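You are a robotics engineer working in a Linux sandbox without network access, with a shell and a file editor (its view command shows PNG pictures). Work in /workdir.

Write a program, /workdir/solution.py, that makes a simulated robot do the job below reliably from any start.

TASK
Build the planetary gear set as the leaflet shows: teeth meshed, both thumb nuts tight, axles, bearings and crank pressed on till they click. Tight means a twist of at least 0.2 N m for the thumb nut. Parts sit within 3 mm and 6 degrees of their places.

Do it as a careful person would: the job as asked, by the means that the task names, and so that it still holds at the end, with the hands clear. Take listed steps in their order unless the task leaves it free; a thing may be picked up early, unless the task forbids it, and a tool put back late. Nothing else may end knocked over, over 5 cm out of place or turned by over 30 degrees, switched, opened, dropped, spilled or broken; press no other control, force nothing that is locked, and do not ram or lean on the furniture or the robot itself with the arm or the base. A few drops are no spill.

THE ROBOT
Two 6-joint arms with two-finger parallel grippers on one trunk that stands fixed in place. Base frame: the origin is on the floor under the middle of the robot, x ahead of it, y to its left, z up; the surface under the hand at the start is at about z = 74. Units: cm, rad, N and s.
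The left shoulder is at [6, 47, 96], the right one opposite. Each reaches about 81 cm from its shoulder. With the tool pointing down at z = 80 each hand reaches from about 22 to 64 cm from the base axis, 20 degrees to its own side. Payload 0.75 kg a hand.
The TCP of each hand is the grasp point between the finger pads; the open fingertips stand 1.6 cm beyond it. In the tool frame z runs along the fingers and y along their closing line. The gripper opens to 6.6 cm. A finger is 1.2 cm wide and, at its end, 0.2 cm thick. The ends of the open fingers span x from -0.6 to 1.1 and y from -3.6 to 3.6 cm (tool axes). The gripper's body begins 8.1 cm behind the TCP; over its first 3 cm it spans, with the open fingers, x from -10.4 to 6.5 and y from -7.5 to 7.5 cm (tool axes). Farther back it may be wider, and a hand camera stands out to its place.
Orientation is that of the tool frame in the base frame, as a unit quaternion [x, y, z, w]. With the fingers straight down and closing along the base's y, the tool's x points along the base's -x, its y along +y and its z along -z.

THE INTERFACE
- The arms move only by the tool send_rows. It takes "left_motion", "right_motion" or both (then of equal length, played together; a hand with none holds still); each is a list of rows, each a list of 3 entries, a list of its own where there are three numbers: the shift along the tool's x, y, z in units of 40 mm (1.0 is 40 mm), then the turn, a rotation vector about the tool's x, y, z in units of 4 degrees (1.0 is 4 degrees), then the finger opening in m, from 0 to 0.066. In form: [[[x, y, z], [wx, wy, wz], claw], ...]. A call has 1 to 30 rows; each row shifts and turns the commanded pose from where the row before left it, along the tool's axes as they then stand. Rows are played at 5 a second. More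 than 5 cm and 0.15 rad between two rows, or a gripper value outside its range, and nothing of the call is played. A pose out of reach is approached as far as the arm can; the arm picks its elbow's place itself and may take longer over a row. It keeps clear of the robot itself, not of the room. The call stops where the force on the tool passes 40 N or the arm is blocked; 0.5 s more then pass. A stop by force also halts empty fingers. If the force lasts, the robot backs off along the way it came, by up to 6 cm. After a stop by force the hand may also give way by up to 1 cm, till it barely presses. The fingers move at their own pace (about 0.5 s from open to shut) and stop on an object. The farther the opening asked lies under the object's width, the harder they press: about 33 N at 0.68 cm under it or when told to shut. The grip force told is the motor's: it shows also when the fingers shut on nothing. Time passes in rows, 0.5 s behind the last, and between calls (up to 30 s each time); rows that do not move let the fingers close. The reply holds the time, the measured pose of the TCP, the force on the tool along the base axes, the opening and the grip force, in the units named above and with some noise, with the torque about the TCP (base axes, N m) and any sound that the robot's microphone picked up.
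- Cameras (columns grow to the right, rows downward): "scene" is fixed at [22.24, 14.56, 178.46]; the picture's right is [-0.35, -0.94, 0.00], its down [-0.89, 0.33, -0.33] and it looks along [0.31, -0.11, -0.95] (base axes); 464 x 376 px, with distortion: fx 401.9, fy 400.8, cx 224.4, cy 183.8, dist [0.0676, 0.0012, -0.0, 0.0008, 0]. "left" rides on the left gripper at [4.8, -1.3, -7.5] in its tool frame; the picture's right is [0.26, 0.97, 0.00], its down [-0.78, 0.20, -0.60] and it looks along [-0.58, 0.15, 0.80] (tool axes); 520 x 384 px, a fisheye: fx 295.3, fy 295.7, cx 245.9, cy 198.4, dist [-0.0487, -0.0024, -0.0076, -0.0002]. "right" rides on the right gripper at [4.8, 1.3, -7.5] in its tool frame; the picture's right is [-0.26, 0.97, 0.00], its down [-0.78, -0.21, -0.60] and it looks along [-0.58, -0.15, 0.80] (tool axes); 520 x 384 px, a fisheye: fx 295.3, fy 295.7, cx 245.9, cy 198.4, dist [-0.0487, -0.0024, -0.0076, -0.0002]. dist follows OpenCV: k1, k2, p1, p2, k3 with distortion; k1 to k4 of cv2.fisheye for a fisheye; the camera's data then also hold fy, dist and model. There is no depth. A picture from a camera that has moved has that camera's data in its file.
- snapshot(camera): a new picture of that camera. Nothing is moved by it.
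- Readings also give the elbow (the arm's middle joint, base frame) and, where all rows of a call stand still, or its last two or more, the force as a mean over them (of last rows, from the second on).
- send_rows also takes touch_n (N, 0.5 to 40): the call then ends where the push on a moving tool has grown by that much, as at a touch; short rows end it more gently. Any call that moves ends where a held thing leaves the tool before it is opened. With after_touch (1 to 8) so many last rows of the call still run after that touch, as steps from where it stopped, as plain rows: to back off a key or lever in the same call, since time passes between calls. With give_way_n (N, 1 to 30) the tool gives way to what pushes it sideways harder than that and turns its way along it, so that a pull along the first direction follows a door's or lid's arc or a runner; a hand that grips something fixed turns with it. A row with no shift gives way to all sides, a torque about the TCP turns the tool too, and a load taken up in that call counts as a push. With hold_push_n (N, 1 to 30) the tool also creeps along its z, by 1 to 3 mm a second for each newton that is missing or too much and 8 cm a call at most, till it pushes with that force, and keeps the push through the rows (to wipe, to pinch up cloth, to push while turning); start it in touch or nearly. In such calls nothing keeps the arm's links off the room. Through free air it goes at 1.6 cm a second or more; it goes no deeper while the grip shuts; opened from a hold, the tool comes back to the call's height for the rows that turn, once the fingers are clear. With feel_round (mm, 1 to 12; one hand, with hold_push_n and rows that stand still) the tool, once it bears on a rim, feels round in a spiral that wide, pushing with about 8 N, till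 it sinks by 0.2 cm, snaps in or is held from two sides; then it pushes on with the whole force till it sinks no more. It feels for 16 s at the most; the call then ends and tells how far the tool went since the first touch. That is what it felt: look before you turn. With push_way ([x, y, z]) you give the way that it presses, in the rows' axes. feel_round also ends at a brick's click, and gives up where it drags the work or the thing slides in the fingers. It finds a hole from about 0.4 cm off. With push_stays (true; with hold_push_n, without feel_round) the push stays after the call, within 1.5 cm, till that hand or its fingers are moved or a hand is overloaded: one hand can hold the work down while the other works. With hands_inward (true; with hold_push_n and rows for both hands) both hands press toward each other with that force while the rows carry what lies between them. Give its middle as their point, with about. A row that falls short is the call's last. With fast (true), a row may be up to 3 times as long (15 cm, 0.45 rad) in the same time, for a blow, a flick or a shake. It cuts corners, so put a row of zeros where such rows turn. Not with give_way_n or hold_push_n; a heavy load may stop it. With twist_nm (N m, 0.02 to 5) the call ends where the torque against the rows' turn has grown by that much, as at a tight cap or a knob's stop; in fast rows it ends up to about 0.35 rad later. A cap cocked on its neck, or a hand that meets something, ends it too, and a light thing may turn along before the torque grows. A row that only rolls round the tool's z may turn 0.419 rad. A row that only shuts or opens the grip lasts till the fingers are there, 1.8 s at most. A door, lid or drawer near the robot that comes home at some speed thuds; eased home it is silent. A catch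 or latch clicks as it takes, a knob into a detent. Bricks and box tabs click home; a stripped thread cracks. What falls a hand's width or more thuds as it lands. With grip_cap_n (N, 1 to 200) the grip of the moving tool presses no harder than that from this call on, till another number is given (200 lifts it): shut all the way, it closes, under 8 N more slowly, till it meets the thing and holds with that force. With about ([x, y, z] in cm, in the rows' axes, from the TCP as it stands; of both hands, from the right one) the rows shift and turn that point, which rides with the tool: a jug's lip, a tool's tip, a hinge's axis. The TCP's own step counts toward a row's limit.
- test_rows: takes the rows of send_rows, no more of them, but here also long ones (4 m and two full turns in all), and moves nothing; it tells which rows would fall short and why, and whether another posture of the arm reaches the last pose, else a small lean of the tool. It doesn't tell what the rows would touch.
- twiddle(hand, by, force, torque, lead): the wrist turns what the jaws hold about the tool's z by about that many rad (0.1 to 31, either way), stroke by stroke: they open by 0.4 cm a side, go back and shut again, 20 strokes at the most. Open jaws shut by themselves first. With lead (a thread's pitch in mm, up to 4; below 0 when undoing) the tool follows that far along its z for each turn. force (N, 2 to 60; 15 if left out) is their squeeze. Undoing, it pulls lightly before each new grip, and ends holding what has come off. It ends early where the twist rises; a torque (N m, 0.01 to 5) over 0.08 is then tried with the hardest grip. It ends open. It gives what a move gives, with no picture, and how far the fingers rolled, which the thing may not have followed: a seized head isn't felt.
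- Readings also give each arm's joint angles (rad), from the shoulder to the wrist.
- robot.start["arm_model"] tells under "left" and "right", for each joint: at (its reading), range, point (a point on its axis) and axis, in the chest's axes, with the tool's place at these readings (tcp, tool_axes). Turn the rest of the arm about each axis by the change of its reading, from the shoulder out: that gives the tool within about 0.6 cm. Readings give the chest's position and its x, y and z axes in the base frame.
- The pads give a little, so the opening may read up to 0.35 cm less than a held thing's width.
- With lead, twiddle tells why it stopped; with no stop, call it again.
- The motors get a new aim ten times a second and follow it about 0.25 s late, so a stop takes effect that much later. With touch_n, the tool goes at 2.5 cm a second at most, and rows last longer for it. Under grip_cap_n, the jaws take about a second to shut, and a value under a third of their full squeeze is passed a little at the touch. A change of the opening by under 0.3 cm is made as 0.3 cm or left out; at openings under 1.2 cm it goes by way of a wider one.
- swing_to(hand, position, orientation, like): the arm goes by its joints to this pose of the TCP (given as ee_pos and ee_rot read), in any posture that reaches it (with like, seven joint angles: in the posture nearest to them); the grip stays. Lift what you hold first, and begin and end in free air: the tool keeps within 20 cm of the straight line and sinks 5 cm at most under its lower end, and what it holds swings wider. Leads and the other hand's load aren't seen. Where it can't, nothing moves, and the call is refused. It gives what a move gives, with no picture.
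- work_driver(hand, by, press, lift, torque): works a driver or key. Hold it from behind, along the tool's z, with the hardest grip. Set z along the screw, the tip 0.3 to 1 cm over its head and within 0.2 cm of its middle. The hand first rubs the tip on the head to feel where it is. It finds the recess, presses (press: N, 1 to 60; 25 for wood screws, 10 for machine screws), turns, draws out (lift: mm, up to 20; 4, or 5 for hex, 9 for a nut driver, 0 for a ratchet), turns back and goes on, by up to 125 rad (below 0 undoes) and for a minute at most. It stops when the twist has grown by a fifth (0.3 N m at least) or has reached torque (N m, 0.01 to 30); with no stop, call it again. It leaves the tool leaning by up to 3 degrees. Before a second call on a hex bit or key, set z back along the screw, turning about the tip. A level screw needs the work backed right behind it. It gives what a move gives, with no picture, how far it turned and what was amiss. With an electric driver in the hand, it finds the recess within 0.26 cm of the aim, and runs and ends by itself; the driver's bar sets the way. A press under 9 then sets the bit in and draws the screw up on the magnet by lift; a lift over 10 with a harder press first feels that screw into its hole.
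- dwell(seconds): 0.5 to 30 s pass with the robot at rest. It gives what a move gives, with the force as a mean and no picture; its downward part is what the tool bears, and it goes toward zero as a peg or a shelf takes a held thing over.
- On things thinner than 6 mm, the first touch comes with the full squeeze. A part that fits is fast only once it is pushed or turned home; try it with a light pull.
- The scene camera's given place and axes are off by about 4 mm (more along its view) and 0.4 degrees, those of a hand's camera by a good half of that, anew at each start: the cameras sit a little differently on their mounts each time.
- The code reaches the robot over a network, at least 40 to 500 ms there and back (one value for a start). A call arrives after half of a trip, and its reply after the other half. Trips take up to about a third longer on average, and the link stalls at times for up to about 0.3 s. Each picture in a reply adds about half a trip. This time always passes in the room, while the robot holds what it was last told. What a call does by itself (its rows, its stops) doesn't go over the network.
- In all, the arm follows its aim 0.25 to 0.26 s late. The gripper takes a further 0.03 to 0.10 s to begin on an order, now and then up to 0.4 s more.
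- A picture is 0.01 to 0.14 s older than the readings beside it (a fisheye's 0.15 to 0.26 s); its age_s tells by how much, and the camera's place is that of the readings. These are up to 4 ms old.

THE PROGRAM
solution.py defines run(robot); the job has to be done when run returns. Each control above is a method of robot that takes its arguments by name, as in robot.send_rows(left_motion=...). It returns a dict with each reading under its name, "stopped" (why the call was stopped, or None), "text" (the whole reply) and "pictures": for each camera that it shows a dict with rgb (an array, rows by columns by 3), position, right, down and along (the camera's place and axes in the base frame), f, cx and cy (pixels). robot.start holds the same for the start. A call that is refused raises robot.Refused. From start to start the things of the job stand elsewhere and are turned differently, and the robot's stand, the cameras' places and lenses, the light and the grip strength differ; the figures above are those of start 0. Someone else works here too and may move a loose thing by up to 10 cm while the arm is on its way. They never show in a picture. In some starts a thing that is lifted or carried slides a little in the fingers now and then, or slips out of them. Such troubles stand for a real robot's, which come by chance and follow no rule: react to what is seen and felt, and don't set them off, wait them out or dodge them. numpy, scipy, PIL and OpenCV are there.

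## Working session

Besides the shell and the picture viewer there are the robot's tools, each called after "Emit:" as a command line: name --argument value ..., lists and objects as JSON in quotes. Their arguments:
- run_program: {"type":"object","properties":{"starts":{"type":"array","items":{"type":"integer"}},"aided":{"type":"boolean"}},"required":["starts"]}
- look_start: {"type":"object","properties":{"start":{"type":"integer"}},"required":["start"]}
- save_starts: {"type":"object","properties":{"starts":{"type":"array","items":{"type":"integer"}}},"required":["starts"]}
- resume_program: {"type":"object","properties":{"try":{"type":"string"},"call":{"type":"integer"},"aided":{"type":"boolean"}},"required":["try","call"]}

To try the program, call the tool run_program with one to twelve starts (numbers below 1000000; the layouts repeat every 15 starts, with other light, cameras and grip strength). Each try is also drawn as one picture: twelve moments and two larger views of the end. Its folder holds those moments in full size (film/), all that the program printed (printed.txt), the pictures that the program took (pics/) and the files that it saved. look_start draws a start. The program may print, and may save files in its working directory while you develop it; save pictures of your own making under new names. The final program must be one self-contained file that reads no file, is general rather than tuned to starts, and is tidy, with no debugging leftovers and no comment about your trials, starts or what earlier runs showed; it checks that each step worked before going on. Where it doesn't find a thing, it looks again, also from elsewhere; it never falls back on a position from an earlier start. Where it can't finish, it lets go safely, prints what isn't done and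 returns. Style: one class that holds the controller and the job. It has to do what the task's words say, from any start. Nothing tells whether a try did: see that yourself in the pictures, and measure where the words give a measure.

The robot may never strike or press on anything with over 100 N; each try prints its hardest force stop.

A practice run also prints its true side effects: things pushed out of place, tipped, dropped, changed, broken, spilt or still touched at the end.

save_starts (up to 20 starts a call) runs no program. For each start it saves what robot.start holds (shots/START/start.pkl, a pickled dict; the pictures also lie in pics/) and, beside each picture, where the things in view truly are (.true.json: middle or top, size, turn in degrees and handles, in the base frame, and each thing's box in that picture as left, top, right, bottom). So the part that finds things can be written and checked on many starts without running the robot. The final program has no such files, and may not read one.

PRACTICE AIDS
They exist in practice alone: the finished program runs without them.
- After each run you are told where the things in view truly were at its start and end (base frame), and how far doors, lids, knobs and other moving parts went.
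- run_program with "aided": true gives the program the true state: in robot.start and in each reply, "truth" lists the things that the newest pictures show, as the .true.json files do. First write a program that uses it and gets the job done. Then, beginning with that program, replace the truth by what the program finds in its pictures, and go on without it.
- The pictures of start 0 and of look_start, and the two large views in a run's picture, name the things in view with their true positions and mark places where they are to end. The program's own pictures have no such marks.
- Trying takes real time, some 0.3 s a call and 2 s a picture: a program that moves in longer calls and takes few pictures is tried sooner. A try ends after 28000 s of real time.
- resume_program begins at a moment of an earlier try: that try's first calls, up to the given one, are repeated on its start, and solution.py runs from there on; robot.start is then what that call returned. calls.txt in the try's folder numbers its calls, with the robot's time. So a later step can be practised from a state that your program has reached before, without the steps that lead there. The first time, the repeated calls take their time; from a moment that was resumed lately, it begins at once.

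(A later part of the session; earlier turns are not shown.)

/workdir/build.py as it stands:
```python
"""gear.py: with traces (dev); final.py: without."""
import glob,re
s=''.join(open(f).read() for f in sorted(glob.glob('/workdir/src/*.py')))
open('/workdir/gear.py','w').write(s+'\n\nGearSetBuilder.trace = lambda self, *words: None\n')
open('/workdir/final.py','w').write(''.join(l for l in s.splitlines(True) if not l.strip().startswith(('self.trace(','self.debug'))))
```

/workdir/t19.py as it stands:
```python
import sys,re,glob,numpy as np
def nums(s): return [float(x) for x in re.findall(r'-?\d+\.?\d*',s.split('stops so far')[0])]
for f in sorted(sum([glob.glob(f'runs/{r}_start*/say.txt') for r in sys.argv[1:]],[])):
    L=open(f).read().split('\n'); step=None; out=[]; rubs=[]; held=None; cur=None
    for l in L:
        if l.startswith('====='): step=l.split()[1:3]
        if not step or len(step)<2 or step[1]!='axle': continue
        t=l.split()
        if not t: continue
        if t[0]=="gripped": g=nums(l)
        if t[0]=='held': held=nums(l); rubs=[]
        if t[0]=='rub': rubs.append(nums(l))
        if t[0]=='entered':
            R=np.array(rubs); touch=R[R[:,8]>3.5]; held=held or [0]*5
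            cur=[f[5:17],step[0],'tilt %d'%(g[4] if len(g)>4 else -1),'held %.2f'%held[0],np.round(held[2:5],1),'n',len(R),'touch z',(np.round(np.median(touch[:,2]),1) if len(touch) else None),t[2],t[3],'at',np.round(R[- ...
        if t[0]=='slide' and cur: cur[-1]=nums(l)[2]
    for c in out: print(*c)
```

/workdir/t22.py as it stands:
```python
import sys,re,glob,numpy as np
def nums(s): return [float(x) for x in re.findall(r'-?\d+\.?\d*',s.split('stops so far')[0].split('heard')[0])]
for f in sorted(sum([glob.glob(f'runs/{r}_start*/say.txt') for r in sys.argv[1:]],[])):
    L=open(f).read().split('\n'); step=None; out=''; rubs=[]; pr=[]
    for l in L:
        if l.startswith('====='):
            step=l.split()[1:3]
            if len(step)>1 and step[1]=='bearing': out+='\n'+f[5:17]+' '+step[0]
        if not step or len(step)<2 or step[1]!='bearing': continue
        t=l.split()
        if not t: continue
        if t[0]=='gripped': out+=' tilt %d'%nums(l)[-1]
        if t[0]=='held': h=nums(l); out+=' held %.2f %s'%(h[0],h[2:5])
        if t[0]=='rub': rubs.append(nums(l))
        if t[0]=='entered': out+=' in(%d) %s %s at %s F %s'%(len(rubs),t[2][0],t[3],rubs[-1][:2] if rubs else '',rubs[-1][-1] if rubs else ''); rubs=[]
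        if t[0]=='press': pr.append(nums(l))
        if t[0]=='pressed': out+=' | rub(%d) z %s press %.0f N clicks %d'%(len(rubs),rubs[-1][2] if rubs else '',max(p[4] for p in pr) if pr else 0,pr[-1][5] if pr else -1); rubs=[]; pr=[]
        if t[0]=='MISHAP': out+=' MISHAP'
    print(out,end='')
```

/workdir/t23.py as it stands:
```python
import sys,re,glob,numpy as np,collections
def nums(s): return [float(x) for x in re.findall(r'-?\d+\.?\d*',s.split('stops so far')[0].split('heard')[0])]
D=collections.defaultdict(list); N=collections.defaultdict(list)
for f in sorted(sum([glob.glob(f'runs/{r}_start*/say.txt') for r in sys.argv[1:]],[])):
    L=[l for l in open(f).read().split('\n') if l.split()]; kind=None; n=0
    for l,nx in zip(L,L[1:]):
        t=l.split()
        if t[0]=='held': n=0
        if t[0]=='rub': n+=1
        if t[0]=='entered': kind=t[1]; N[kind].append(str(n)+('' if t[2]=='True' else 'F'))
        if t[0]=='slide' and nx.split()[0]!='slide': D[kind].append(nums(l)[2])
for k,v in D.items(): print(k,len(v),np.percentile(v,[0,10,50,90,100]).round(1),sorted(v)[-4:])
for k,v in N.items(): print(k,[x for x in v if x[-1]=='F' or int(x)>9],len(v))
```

Emit:
run_program --starts '[117,118,119,120,121,122,123,124,125,126,127,128]'

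```text
start 117: the program ran to its end; ended at 2165 s after 1503 calls; force stops 0; side effects: none; picture: runs/046_start117/film.png
truly, at the start (base frame, cm): gear set base middle [62.9, -8.4, 77.9], turned -116.0 degrees; planet gear middle [43.3, 27.4, 75.3], turned -102.0 degrees; planet gear middle [46.5, 34.4, 75.3], turned -60.0 degrees; planet gear middle [55.5, 24.1, 75.3], turned -90.0 degrees; planet gear middle [61.9, 35.3, 75.3], turned -46.0 degrees; ring gear middle [48.3, 12.9, 74.7], turned -96.0 degrees; sun gear middle [62.8, -32.2, 78.5], turned -67.0 degrees; bridge bar middle [70.5, 15.8, 74.5], turned -73.0 degrees; spacer sleeve middle [54.0, -24.7, 75.7], turned -77.0 degrees; spacer sleeve middle [53.9, -32.4, 75.7], turned -96.0 degrees; shaft collar middle [50.4, -32.2, 74.5], turned -99.0 degrees; planet axle middle [66.5, -29.0, 76.3], turned -67.0 degrees; planet axle middle [68.1, -32.9, 76.3], turned -67.0 degrees; planet axle middle [69.7, -36.8, 76.3], turned -67.0 degrees; planet axle middle [71.3, -40.7, 76.3], turned -67.0 degrees; ball bearing middle [65.1, -37.7, 76.5], turned -67.0 degrees
truly, at the end (base frame, cm): gear set base middle [50.6, -19.8, 77.9], turned -77.0 degrees; planet gear middle [51.4, -23.3, 77.2], turned -178.0 degrees; planet gear middle [54.1, -18.9, 77.2], turned -118.0 degrees; planet gear middle [49.8, -16.3, 77.2], turned -118.0 degrees; planet gear middle [47.1, -20.7, 77.2], turned -91.0 degrees; ring gear middle [50.6, -19.7, 76.5], turned 169.0 degrees; sun gear middle [50.6, -19.8, 79.0], turned -32.0 degrees; bridge bar middle [50.6, -19.7, 79.7], turned 103.0 degrees; spacer sleeve middle [48.8, -12.0, 77.5], turned -59.0 degrees; spacer sleeve middle [52.5,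 -27.5, 77.5], turned -136.0 degrees; planet axle middle [47.1, -20.6, 76.7], turned -81.0 degrees; thumb nut middle [52.5, -27.6, 80.9], turned -118.0 degrees; ball bearing middle [50.6, -19.7, 80.0], turned -42.0 degrees; thumb nut middle [48.8, -12.0, 80.9], turned -100.0 degrees; crank wheel middle [50.6, -19.8, 82.7], turned -26.0 degrees; crank grip middle [52.2, -20.5, 84.5], turned -87.0 degrees
Trying again: the axle doesn't go onto its seat.
Trying again: the bridge isn't where it was.
DONE 1503 2609

start 118: the program ran to its end; ended at 2250 s after 1302 calls; force stops 0; side effects: none; picture: runs/046_start118/film.png
truly, at the start (base frame, cm): gear set base middle [55.8, -9.5, 77.9], turned -120.0 degrees; planet gear middle [47.3, 25.4, 75.3], turned -105.0 degrees; planet gear middle [46.0, 35.3, 75.3], turned -116.0 degrees; planet gear middle [60.5, 25.7, 75.3], turned -82.0 degrees; planet gear middle [69.7, 33.8, 75.3], turned -62.0 degrees; ring gear middle [50.6, 13.4, 74.7], turned -98.0 degrees; sun gear middle [62.0, -28.1, 78.5], turned -94.0 degrees; bridge bar middle [67.1, 18.2, 74.5], turned -83.0 degrees; spacer sleeve middle [53.5, -24.9, 75.7], turned -72.0 degrees; spacer sleeve middle [48.5, -24.2, 75.7], turned -105.0 degrees; shaft collar middle [52.1, -42.3, 74.5], turned -84.0 degrees; planet axle middle [66.6, -26.9, 76.3], turned -94.0 degrees; planet axle middle [66.4, -31.1, 76.3], turned -94.0 degrees; planet axle middle [66.1, -35.3, 76.3], turned -94.0 degrees; planet axle middle [65.9, -39.5, 76.3], turned -94.0 degrees; ball bearing middle [61.6, -34.1, 76.5], turned -94.0 degrees
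truly, at the end (base frame, cm): gear set base middle [46.0, -25.8, 77.9], turned -99.0 degrees; planet gear middle [45.4, -29.4, 77.2], turned -114.0 degrees; planet gear middle [49.5, -26.4, 77.2], turned -143.0 degrees; planet gear middle [46.5, -22.2, 77.2], turned -114.0 degrees; planet gear middle [42.4, -25.3, 77.2], turned -144.0 degrees; ring gear middle [46.0, -25.7, 76.5], turned -164.0 degrees; sun gear middle [46.0, -25.8, 79.0], turned -86.0 degrees; bridge bar middle [45.9, -25.9, 79.7], turned 81.0 degrees; spacer sleeve middle [44.7, -33.8, 77.5], turned -92.0 degrees; spacer sleeve middle [47.2, -17.9, 77.5], turned -95.0 degrees; planet axle middle [42.4, -25.3, 76.7], turned -33.0 degrees; ball bearing middle [45.9, -25.9, 80.0], turned -72.0 degrees; thumb nut middle [47.2, -17.9, 80.9], turned -66.0 degrees; thumb nut middle [44.7, -33.7, 80.9], turned 145.0 degrees; crank wheel middle [46.0, -25.9, 82.7], turned -37.0 degrees; crank grip middle [47.3, -26.9, 84.5], turned -51.0 degrees
Trying again: the ring slipped out of the fingers.
Trying again: the plate isn't where it was.
DONE 1302 2522

start 119: the program ran to its end; ended at 2219 s after 1326 calls; force stops 0; side effects: none; picture: runs/046_start119/film.png
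truly, at the start (base frame, cm): gear set base middle [62.1, -8.7, 77.9], turned -99.0 degrees; planet gear middle [47.0, 25.5, 75.3], turned -84.0 degrees; planet gear middle [48.0, 37.6, 75.3], turned -83.0 degrees; planet gear middle [64.5, 29.5, 75.3], turned -58.0 degrees; planet gear middle [61.1, 36.7, 75.3], turned -94.0 degrees; ring gear middle [55.3, 11.7, 74.7], turned -95.0 degrees; sun gear middle [64.5, -30.5, 78.5], turned -107.0 degrees; bridge bar middle [69.4, 15.5, 74.5], turned -99.0 degrees; spacer sleeve middle [42.8, -12.9, 75.7], turned -128.0 degrees; spacer sleeve middle [46.4, -28.0, 75.7], turned -112.0 degrees; shaft collar middle [45.7, -33.1, 74.5], turned -96.0 degrees; planet axle middle [69.4, -30.3, 76.3], turned -107.0 degrees; planet axle middle [68.1, -34.4, 76.3], turned -107.0 degrees; planet axle middle [66.9, -38.4, 76.3], turned -107.0 degrees; planet axle middle [65.7, -42.4, 76.3], turned -107.0 degrees; ball bearing middle [62.8, -36.2, 76.5], turned -107.0 degrees
truly, at the end (base frame, cm): gear set base middle [46.9, -21.1, 77.9], turned -95.0 degrees; planet gear middle [46.6, -24.7, 77.2], turned -105.0 degrees; planet gear middle [47.2, -17.5, 77.2], turned -164.0 degrees; planet gear middle [50.5, -21.4, 77.2], turned -104.0 degrees; planet gear middle [43.3, -20.7, 77.2], turned -135.0 degrees; ring gear middle [46.9, -21.0, 76.5], turned -88.0 degrees; sun gear middle [46.9, -21.1, 79.0], turned -58.0 degrees; bridge bar middle [46.9, -21.1, 79.7], turned 85.0 degrees; spacer sleeve middle [47.6, -13.1, 77.5], turned -132.0 degrees; spacer sleeve middle [46.2, -29.0, 77.5], turned -121.0 degrees; planet axle middle [43.3, -20.8, 76.7], turned -111.0 degrees; planet axle middle [50.5, -21.4, 76.7], turned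 -147.0 degrees; ball bearing middle [46.9, -21.1, 80.0], turned -85.0 degrees; thumb nut middle [47.6, -13.1, 80.9], turned -69.0 degrees; thumb nut middle [46.2, -29.1, 80.9], turned 83.0 degrees; crank wheel middle [46.9, -21.1, 82.7], turned -68.0 degrees
Trying again: the sleeve isn't where it was.
Trying again: the plate isn't where it was.
DONE 1326 2471

start 120: the program ran to its end; ended at 2108 s after 1406 calls; force stops 0; side effects: none; picture: runs/046_start120/film.png
truly, at the start (base frame, cm): gear set base middle [58.7, -8.9, 77.9], turned -60.0 degrees; planet gear middle [44.9, 14.8, 75.3], turned -82.0 degrees; planet gear middle [43.2, 23.9, 75.3], turned -72.0 degrees; planet gear middle [60.1, 24.6, 75.3], turned -102.0 degrees; planet gear middle [54.9, 37.5, 75.3], turned -48.0 degrees; ring gear middle [56.4, 13.2, 74.7], turned -96.0 degrees; sun gear middle [64.1, -28.7, 78.5], turned -84.0 degrees; bridge bar middle [67.9, 15.6, 74.5], turned -85.0 degrees; spacer sleeve middle [54.2, -23.7, 75.7], turned -95.0 degrees; spacer sleeve middle [57.1, -32.4, 75.7], turned -118.0 degrees; shaft collar middle [52.6, -39.9, 74.5], turned -119.0 degrees; planet axle middle [68.5, -26.7, 76.3], turned -84.0 degrees; planet axle middle [68.9, -30.9, 76.3], turned -84.0 degrees; planet axle middle [69.3, -35.1, 76.3], turned -84.0 degrees; planet axle middle [69.8, -39.2, 76.3], turned -84.0 degrees; ball bearing middle [64.7, -34.6, 76.5], turned -84.0 degrees
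truly, at the end (base frame, cm): gear set base middle [47.5, -21.7, 77.9], turned -91.0 degrees; planet gear middle [47.5, -25.4, 77.2], turned -81.0 degrees; planet gear middle [47.5, -18.1, 77.2], turned -112.0 degrees; planet gear middle [51.1, -21.8, 77.2], turned -142.0 degrees; planet gear middle [43.9, -21.7, 77.2], turned -111.0 degrees; ring gear middle [47.6, -21.7, 76.5], turned -167.0 degrees; sun gear middle [47.5, -21.7, 79.0], turned -100.0 degrees; bridge bar middle [47.5, -21.7, 79.7], turned 89.0 degrees; spacer sleeve middle [47.3, -29.8, 77.5], turned -86.0 degrees; spacer sleeve middle [47.7, -13.7, 77.5], turned -96.0 degrees; planet axle middle [43.9, -21.7, 76.7], turned -104.0 degrees; planet axle middle [51.1, -21.8, 76.7], turned 14.0 degrees; ball bearing middle [47.5, -21.7, 80.0], turned -55.0 degrees; thumb nut middle [47.7, -13.7, 80.9], turned -111.0 degrees; thumb nut middle [47.4, -29.7, 80.9], turned 160.0 degrees; crank wheel middle [47.5, -21.7, 82.7], turned -76.0 degrees
Trying again: the planet isn't where it was.
Trying again: the planet doesn't go onto its seat.
DONE 1406 2613

start 121: the program ran to its end; ended at 2047 s after 1324 calls; force stops 0; side effects: none; picture: runs/046_start121/film.png
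truly, at the start (base frame, cm): gear set base middle [61.7, -6.9, 77.9], turned -81.0 degrees; planet gear middle [45.5, 25.7, 75.3], turned -106.0 degrees; planet gear middle [50.9, 34.3, 75.3], turned -84.0 degrees; planet gear middle [57.3, 25.4, 75.3], turned -86.0 degrees; planet gear middle [66.2, 37.0, 75.3], turned -80.0 degrees; ring gear middle [53.0, 14.3, 74.7], turned -93.0 degrees; sun gear middle [62.2, -31.6, 78.5], turned -72.0 degrees; bridge bar middle [67.3, 16.5, 74.5], turned -71.0 degrees; spacer sleeve middle [50.7, -19.6, 75.7], turned -90.0 degrees; spacer sleeve middle [58.2, -22.9, 75.7], turned -61.0 degrees; shaft collar middle [55.1, -34.2, 74.5], turned -66.0 degrees; planet axle middle [66.1, -28.8, 76.3], turned -72.0 degrees; planet axle middle [68.7, -36.7, 76.3], turned -72.0 degrees; planet axle middle [70.0, -40.7, 76.3], turned -72.0 degrees; ball bearing middle [64.1, -37.3, 76.5], turned -72.0 degrees; thumb nut middle [44.5, -18.9, 74.7], turned -112.0 degrees
truly, at the end (base frame, cm): gear set base middle [47.4, -18.7, 77.9], turned -89.0 degrees; planet gear middle [47.5, -22.3, 77.2], turned -96.0 degrees; planet gear middle [51.0, -18.7, 77.2], turned -157.0 degrees; planet gear middle [47.4, -15.2, 77.2], turned -126.0 degrees; planet gear middle [43.8, -18.7, 77.2], turned -127.0 degrees; ring gear middle [47.5, -18.6, 76.5], turned -62.0 degrees; sun gear middle [47.4, -18.7, 79.0], turned -85.0 degrees; bridge bar middle [47.4, -18.7, 79.7], turned 90.0 degrees; spacer sleeve middle [47.5, -26.7, 77.5], turned -83.0 degrees; spacer sleeve middle [47.3, -10.7, 77.5], turned -48.0 degrees; planet axle middle [51.0, -18.7, 76.7], turned -25.0 degrees; planet axle middle [43.8, -18.8, 76.7], turned -78.0 degrees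; thumb nut middle [47.5, -26.7, 80.9], turned 84.0 degrees; ball bearing middle [47.4, -18.7, 80.0], turned -41.0 degrees; thumb nut middle [47.3, -10.7, 80.9], turned 171.0 degrees; crank wheel middle [47.4, -18.7, 82.7], turned -68.0 degrees
Trying again: the ring leaves the planet no room.
DONE 1324 2457

start 122: the program ran to its end; ended at 1701 s after 1167 calls; force stops 0; side effects: none; picture: runs/046_start122/film.png
truly, at the start (base frame, cm): gear set base middle [50.0, -13.8, 77.9], turned -110.0 degrees; planet gear middle [37.4, 21.2, 75.3], turned -95.0 degrees; planet gear middle [45.0, 30.6, 75.3], turned -100.0 degrees; planet gear middle [47.0, 20.1, 75.3], turned -78.0 degrees; planet gear middle [52.9, 29.1, 75.3], turned -85.0 degrees; ring gear middle [49.7, 7.8, 74.7], turned -100.0 degrees; sun gear middle [61.5, -37.0, 78.5], turned -102.0 degrees; bridge bar middle [64.1, 15.4, 74.5], turned -81.0 degrees; spacer sleeve middle [63.4, -18.9, 75.7], turned -90.0 degrees; spacer sleeve middle [52.9, -38.1, 75.7], turned -95.0 degrees; shaft collar middle [46.3, -31.9, 74.5], turned -112.0 degrees; planet axle middle [66.3, -36.5, 76.3], turned -102.0 degrees; planet axle middle [65.4, -40.6, 76.3], turned -102.0 degrees; planet axle middle [64.6, -44.7, 76.3], turned -102.0 degrees; planet axle middle [63.8, -48.8, 76.3], turned -102.0 degrees; ball bearing middle [60.3, -42.9, 76.5], turned -102.0 degrees
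truly, at the end (base frame, cm): gear set base middle [46.5, -15.3, 77.9], turned -102.0 degrees; planet gear middle [45.7, -18.9, 77.2], turned -117.0 degrees; planet gear middle [50.0, -16.1, 77.2], turned -177.0 degrees; planet gear middle [47.2, -11.8, 77.2], turned -116.0 degrees; planet gear middle [42.9, -14.6, 77.2], turned -116.0 degrees; ring gear middle [46.4, -15.4, 76.5], turned -167.0 degrees; sun gear middle [46.5, -15.4, 79.0], turned -91.0 degrees; bridge bar middle [46.5, -15.4, 79.7], turned 78.0 degrees; spacer sleeve middle [48.1, -7.6, 77.5], turned -70.0 degrees; spacer sleeve middle [44.8, -23.2, 77.5], turned -81.0 degrees; planet axle middle [43.0, -14.6, 76.7], turned -64.0 degrees; planet axle middle [50.0, -16.1, 76.7], turned -113.0 degrees; ball bearing middle [46.5, -15.4, 80.0], turned -71.0 degrees; thumb nut middle [48.1, -7.5, 80.9], turned -111.0 degrees; thumb nut middle [44.9, -23.2, 80.9], turned -103.0 degrees; crank wheel middle [46.5, -15.4, 82.7], turned -57.0 degrees
Trying again: the planet isn't where it was.
DONE 1167 2102

start 123: the program ran to its end; ended at 2193 s after 1467 calls; force stops 0; side effects: none; picture: runs/046_start123/film.png
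truly, at the start (base frame, cm): gear set base middle [61.7, -6.5, 77.9], turned -82.0 degrees; planet gear middle [47.1, 25.0, 75.3], turned -87.0 degrees; planet gear middle [48.4, 37.0, 75.3], turned -115.0 degrees; planet gear middle [57.6, 26.9, 75.3], turned -86.0 degrees; planet gear middle [57.0, 38.3, 75.3], turned -91.0 degrees; ring gear middle [50.8, 13.2, 74.7], turned -95.0 degrees; sun gear middle [64.1, -25.6, 78.5], turned -98.0 degrees; bridge bar middle [68.0, 21.0, 74.5], turned -92.0 degrees; spacer sleeve middle [57.1, -25.2, 75.7], turned -107.0 degrees; spacer sleeve middle [47.3, -23.2, 75.7], turned -69.0 degrees; shaft collar middle [42.8, -31.8, 74.5], turned -94.0 degrees; planet axle middle [68.9, -24.7, 76.3], turned -98.0 degrees; planet axle middle [68.3, -28.9, 76.3], turned -98.0 degrees; planet axle middle [67.7, -33.1, 76.3], turned -98.0 degrees; planet axle middle [67.2, -37.2, 76.3], turned -98.0 degrees; ball bearing middle [63.3, -31.5, 76.5], turned -98.0 degrees
truly, at the end (base frame, cm): gear set base middle [47.9, -17.0, 77.9], turned -93.0 degrees; planet gear middle [47.7, -20.6, 77.2], turned -73.0 degrees; planet gear middle [51.5, -17.2, 77.2], turned -162.0 degrees; planet gear middle [48.1, -13.4, 77.2], turned -102.0 degrees; planet gear middle [44.3, -16.8, 77.2], turned -134.0 degrees; ring gear middle [47.9, -17.0, 76.5], turned -57.0 degrees; sun gear middle [47.9, -17.0, 79.0], turned -54.0 degrees; bridge bar middle [47.9, -17.0, 79.7], turned 87.0 degrees; spacer sleeve middle [48.3, -9.0, 77.5], turned -94.0 degrees; spacer sleeve middle [47.5, -25.0, 77.5], turned -79.0 degrees; planet axle middle [44.3, -16.8, 76.7], turned 165.0 degrees; planet axle middle [51.5, -17.1, 76.7], turned -86.0 degrees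; ball bearing middle [47.9, -17.0, 80.0], turned -71.0 degrees; thumb nut middle [48.3, -9.0, 80.9], turned -86.0 degrees; thumb nut middle [47.5, -25.0, 80.9], turned 50.0 degrees; crank wheel middle [47.9, -17.0, 82.7], turned -56.0 degrees
Trying again: the axle doesn't go onto its seat.
Trying again: the axle isn't where it was.
Trying again: the sleeve isn't where it was.
DONE 1467 2404

start 124: the program ran to its end; ended at 1836 s after 1262 calls; force stops 0; side effects: none; picture: runs/046_start124/film.png
truly, at the start (base frame, cm): gear set base middle [62.6, -7.3, 77.9], turned -72.0 degrees; planet gear middle [46.7, 24.9, 75.3], turned -102.0 degrees; planet gear middle [46.6, 35.0, 75.3], turned -56.0 degrees; planet gear middle [57.9, 24.9, 75.3], turned -68.0 degrees; planet gear middle [57.8, 33.1, 75.3], turned -70.0 degrees; ring gear middle [51.6, 13.7, 74.7], turned -94.0 degrees; sun gear middle [62.0, -30.4, 78.5], turned -65.0 degrees; bridge bar middle [67.8, 17.8, 74.5], turned -101.0 degrees; spacer sleeve middle [51.8, -25.3, 75.7], turned -102.0 degrees; spacer sleeve middle [54.5, -33.5, 75.7], turned -120.0 degrees; shaft collar middle [44.5, -32.4, 74.5], turned -103.0 degrees; planet axle middle [65.6, -27.1, 76.3], turned -65.0 degrees; planet axle middle [67.3, -30.9, 76.3], turned -65.0 degrees; planet axle middle [69.1, -34.7, 76.3], turned -65.0 degrees; planet axle middle [70.9, -38.6, 76.3], turned -65.0 degrees; ball bearing middle [64.6, -35.9, 76.5], turned -65.0 degrees
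truly, at the end (base frame, cm): gear set base middle [50.6, -18.2, 77.9], turned -55.0 degrees; planet gear middle [52.7, -21.1, 77.2], turned 170.0 degrees; planet gear middle [53.5, -16.1, 77.2], turned -72.0 degrees; planet gear middle [48.6, -15.2, 77.2], turned -74.0 degrees; planet gear middle [47.6, -20.2, 77.2], turned -134.0 degrees; ring gear middle [50.6, -18.0, 76.5], turned -141.0 degrees; sun gear middle [50.6, -18.1, 79.0], turned -96.0 degrees; bridge bar middle [50.6, -18.1, 79.7], turned -56.0 degrees; spacer sleeve middle [46.0, -11.6, 77.5], turned -80.0 degrees; spacer sleeve middle [55.1, -24.7, 77.5], turned -116.0 degrees; planet axle middle [47.6, -20.2, 76.7], turned -68.0 degrees; thumb nut middle [46.0, -11.6, 80.9], turned -116.0 degrees; ball bearing middle [50.6, -18.1, 80.0], turned -38.0 degrees; thumb nut middle [55.2, -24.7, 80.9], turned -99.0 degrees; crank wheel middle [50.6, -18.1, 82.7], turned -36.0 degrees; crank grip middle [51.9, -19.1, 84.5], turned -63.0 degrees
DONE 1262 2212

start 125: the program ran to its end; ended at 2216 s after 1473 calls; force stops 1, the hardest at 40 N; side effects: none; picture: runs/046_start125/film.png
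truly, at the start (base frame, cm): gear set base middle [57.0, -7.3, 77.9], turned -86.0 degrees; planet gear middle [48.6, 26.4, 75.3], turned -91.0 degrees; planet gear middle [46.9, 35.1, 75.3], turned -102.0 degrees; planet gear middle [59.2, 24.9, 75.3], turned -96.0 degrees; planet gear middle [60.8, 33.6, 75.3], turned -53.0 degrees; ring gear middle [52.0, 12.2, 74.7], turned -97.0 degrees; sun gear middle [62.9, -34.4, 78.5], turned -75.0 degrees; bridge bar middle [65.1, 15.4, 74.5], turned -88.0 degrees; spacer sleeve middle [45.7, -15.0, 75.7], turned -90.0 degrees; spacer sleeve middle [57.4, -24.8, 75.7], turned -111.0 degrees; shaft collar middle [48.1, -37.0, 74.5], turned -64.0 degrees; planet axle middle [66.9, -31.8, 76.3], turned -75.0 degrees; planet axle middle [68.0, -35.8, 76.3], turned -75.0 degrees; planet axle middle [69.1, -39.9, 76.3], turned -75.0 degrees; planet axle middle [70.2, -44.0, 76.3], turned -75.0 degrees; ball bearing middle [64.4, -40.2, 76.5], turned -75.0 degrees
truly, at the end (base frame, cm): gear set base middle [46.8, -17.8, 77.9], turned -85.0 degrees; planet gear middle [47.1, -21.5, 77.2], turned -95.0 degrees; planet gear middle [50.4, -17.5, 77.2], turned -156.0 degrees; planet gear middle [46.5, -14.3, 77.2], turned -94.0 degrees; planet gear middle [43.2, -18.2, 77.2], turned -93.0 degrees; ring gear middle [46.7, -17.9, 76.5], turned -159.0 degrees; sun gear middle [46.8, -17.8, 79.0], turned -49.0 degrees; bridge bar middle [46.8, -17.8, 79.7], turned 95.0 degrees; spacer sleeve middle [46.1, -9.8, 77.5], turned -86.0 degrees; spacer sleeve middle [47.6, -25.8, 77.5], turned -111.0 degrees; planet axle middle [50.4, -17.5, 76.7], turned -50.0 degrees; planet axle middle [43.2, -18.2, 76.7], turned -75.0 degrees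; thumb nut middle [47.5, -25.8, 80.9], turned 68.0 degrees; ball bearing middle [46.8, -17.8, 80.0], turned -78.0 degrees; thumb nut middle [46.1, -9.9, 80.9], turned -77.0 degrees; crank wheel middle [46.8, -17.8, 82.7], turned -32.0 degrees
Trying again: the axle doesn't go onto its seat.
Trying again: the ring isn't where it was.
Trying again: the bearing slipped out of the fingers.
Trying again: the plate isn't where it was.
DONE 1473 2567

start 126: the program ran to its end; ended at 2035 s after 1378 calls; force stops 0; side effects: none; picture: runs/046_start126/film.png
truly, at the start (base frame, cm): gear set base middle [56.0, -9.3, 77.9], turned -85.0 degrees; planet gear middle [47.0, 26.0, 75.3], turned -57.0 degrees; planet gear middle [46.5, 33.0, 75.3], turned -84.0 degrees; planet gear middle [59.3, 25.6, 75.3], turned -62.0 degrees; planet gear middle [69.6, 31.9, 75.3], turned -88.0 degrees; ring gear middle [51.4, 13.3, 74.7], turned -97.0 degrees; sun gear middle [63.6, -31.4, 78.5], turned -101.0 degrees; bridge bar middle [68.3, 12.9, 74.5], turned -78.0 degrees; spacer sleeve middle [43.2, -19.3, 75.7], turned -68.0 degrees; spacer sleeve middle [48.5, -32.5, 75.7], turned -99.0 degrees; shaft collar middle [51.2, -40.9, 74.5], turned -105.0 degrees; planet axle middle [68.4, -30.8, 76.3], turned -101.0 degrees; planet axle middle [67.6, -35.0, 76.3], turned -101.0 degrees; planet axle middle [66.8, -39.1, 76.3], turned -101.0 degrees; planet axle middle [66.0, -43.2, 76.3], turned -101.0 degrees; ball bearing middle [62.4, -37.3, 76.5], turned -101.0 degrees
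truly, at the end (base frame, cm): gear set base middle [49.5, -23.7, 77.9], turned -93.0 degrees; planet gear middle [49.3, -27.3, 77.2], turned -77.0 degrees; planet gear middle [49.7, -20.1, 77.2], turned -106.0 degrees; planet gear middle [53.1, -23.9, 77.2], turned -107.0 degrees; planet gear middle [45.9, -23.5, 77.2], turned -137.0 degrees; ring gear middle [49.5, -23.7, 76.5], turned -169.0 degrees; sun gear middle [49.5, -23.7, 79.0], turned -82.0 degrees; bridge bar middle [49.5, -23.7, 79.7], turned 87.0 degrees; spacer sleeve middle [49.1, -31.7, 77.5], turned -51.0 degrees; spacer sleeve middle [49.9, -15.7, 77.5], turned -83.0 degrees; planet axle middle [45.9, -23.5, 76.7], turned -101.0 degrees; ball bearing middle [49.5, -23.7, 80.0], turned -78.0 degrees; thumb nut middle [49.9, -15.7, 80.9], turned -90.0 degrees; thumb nut middle [49.1, -31.7, 80.9], turned 107.0 degrees; crank wheel middle [49.5, -23.7, 82.7], turned -77.0 degrees; crank grip middle [49.9, -25.4, 84.5], turned -46.0 degrees
Trying again: the sleeve isn't where it was.
Trying again: the ring isn't home.
Trying again: the bridge isn't where it was.
Trying again: the plate isn't where it was.
DONE 1378 2419

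start 127: the program ran to its end; ended at 2075 s after 1303 calls; force stops 0; side effects: none; picture: runs/046_start127/film.png
truly, at the start (base frame, cm): gear set base middle [59.0, -9.5, 77.9], turned -85.0 degrees; planet gear middle [43.9, 22.9, 75.3], turned -106.0 degrees; planet gear middle [45.0, 36.5, 75.3], turned -71.0 degrees; planet gear middle [52.7, 24.0, 75.3], turned -68.0 degrees; planet gear middle [65.1, 37.3, 75.3], turned -36.0 degrees; ring gear middle [49.5, 10.9, 74.7], turned -92.0 degrees; sun gear middle [66.4, -29.6, 78.5], turned -106.0 degrees; bridge bar middle [65.6, 16.1, 74.5], turned -107.0 degrees; spacer sleeve middle [49.0, -24.3, 75.7], turned -69.0 degrees; spacer sleeve middle [43.9, -23.1, 75.7], turned -56.0 degrees; shaft collar middle [52.1, -34.1, 74.5], turned -113.0 degrees; planet axle middle [71.3, -29.4, 76.3], turned -106.0 degrees; planet axle middle [70.1, -33.5, 76.3], turned -106.0 degrees; planet axle middle [69.0, -37.5, 76.3], turned -106.0 degrees; planet axle middle [67.9, -41.6, 76.3], turned -106.0 degrees; ball bearing middle [64.8, -35.4, 76.5], turned -106.0 degrees
truly, at the end (base frame, cm): gear set base middle [51.0, -19.7, 77.9], turned -80.0 degrees; planet gear middle [51.6, -23.2, 77.2], turned -149.0 degrees; planet gear middle [54.5, -19.1, 77.2], turned -179.0 degrees; planet gear middle [50.4, -16.1, 77.2], turned -86.0 degrees; planet gear middle [47.4, -20.3, 77.2], turned -86.0 degrees; ring gear middle [51.0, -19.8, 76.5], turned -133.0 degrees; sun gear middle [51.0, -19.6, 79.0], turned -104.0 degrees; bridge bar middle [51.0, -19.7, 79.7], turned 99.0 degrees; spacer sleeve middle [49.6, -11.8, 77.5], turned -63.0 degrees; spacer sleeve middle [52.3, -27.5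, 77.5], turned -77.0 degrees; planet axle middle [47.4, -20.3, 76.7], turned -32.0 degrees; ball bearing middle [51.0, -19.7, 80.0], turned -91.0 degrees; thumb nut middle [49.6, -11.8, 80.9], turned -106.0 degrees; thumb nut middle [52.3, -27.5, 80.9], turned -102.0 degrees; crank wheel middle [51.0, -19.6, 82.7], turned -70.0 degrees; crank grip middle [51.6, -21.2, 84.5], turned -31.0 degrees
Trying again: the ring isn't home.
DONE 1303 2352

start 128: the program ran to its end; ended at 2080 s after 1331 calls; force stops 0; side effects: none; picture: runs/046_start128/film.png
truly, at the start (base frame, cm): gear set base middle [61.8, -7.3, 77.9], turned -96.0 degrees; planet gear middle [46.9, 25.1, 75.3], turned -89.0 degrees; planet gear middle [44.5, 31.9, 75.3], turned -106.0 degrees; planet gear middle [56.9, 26.7, 75.3], turned -88.0 degrees; planet gear middle [52.4, 35.6, 75.3], turned -54.0 degrees; ring gear middle [51.3, 13.2, 74.7], turned -105.0 degrees; sun gear middle [64.9, -29.4, 78.5], turned -87.0 degrees; bridge bar middle [65.7, 17.5, 74.5], turned -79.0 degrees; spacer sleeve middle [58.5, -25.0, 75.7], turned -65.0 degrees; spacer sleeve middle [52.3, -34.0, 75.7], turned -78.0 degrees; shaft collar middle [58.9, -35.5, 74.5], turned -126.0 degrees; planet axle middle [69.5, -27.6, 76.3], turned -87.0 degrees; planet axle middle [69.7, -31.8, 76.3], turned -87.0 degrees; planet axle middle [69.9, -36.0, 76.3], turned -87.0 degrees; planet axle middle [70.1, -40.2, 76.3], turned -87.0 degrees; ball bearing middle [65.2, -35.3, 76.5], turned -87.0 degrees
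truly, at the end (base frame, cm): gear set base middle [45.4, -20.4, 77.9], turned -95.0 degrees; planet gear middle [45.1, -23.9, 77.2], turned -74.0 degrees; planet gear middle [45.8, -16.8, 77.2], turned -164.0 degrees; planet gear middle [49.0, -20.7, 77.2], turned -133.0 degrees; planet gear middle [41.9, -20.0, 77.2], turned -105.0 degrees; ring gear middle [45.4, -20.3, 76.5], turned -69.0 degrees; sun gear middle [45.4, -20.3, 79.0], turned -117.0 degrees; bridge bar middle [45.5, -20.4, 79.7], turned 85.0 degrees; spacer sleeve middle [46.1, -12.4, 77.5], turned -45.0 degrees; spacer sleeve middle [44.7, -28.3, 77.5], turned -62.0 degrees; shaft collar middle [45.5, -20.4, 80.9], turned -103.0 degrees; planet axle middle [41.9, -20.0, 76.7], turned -108.0 degrees; planet axle middle [49.0, -20.7, 76.7], turned -151.0 degrees; ball bearing middle [45.5, -20.4, 80.0], turned -60.0 degrees; thumb nut middle [44.7, -28.3, 80.9], turned 157.0 degrees; thumb nut middle [46.2, -12.4, 80.9], turned -141.0 degrees
Trying again: the ring isn't where it was.
Trying again: the plate isn't where it was.
DONE 1331 2478
```

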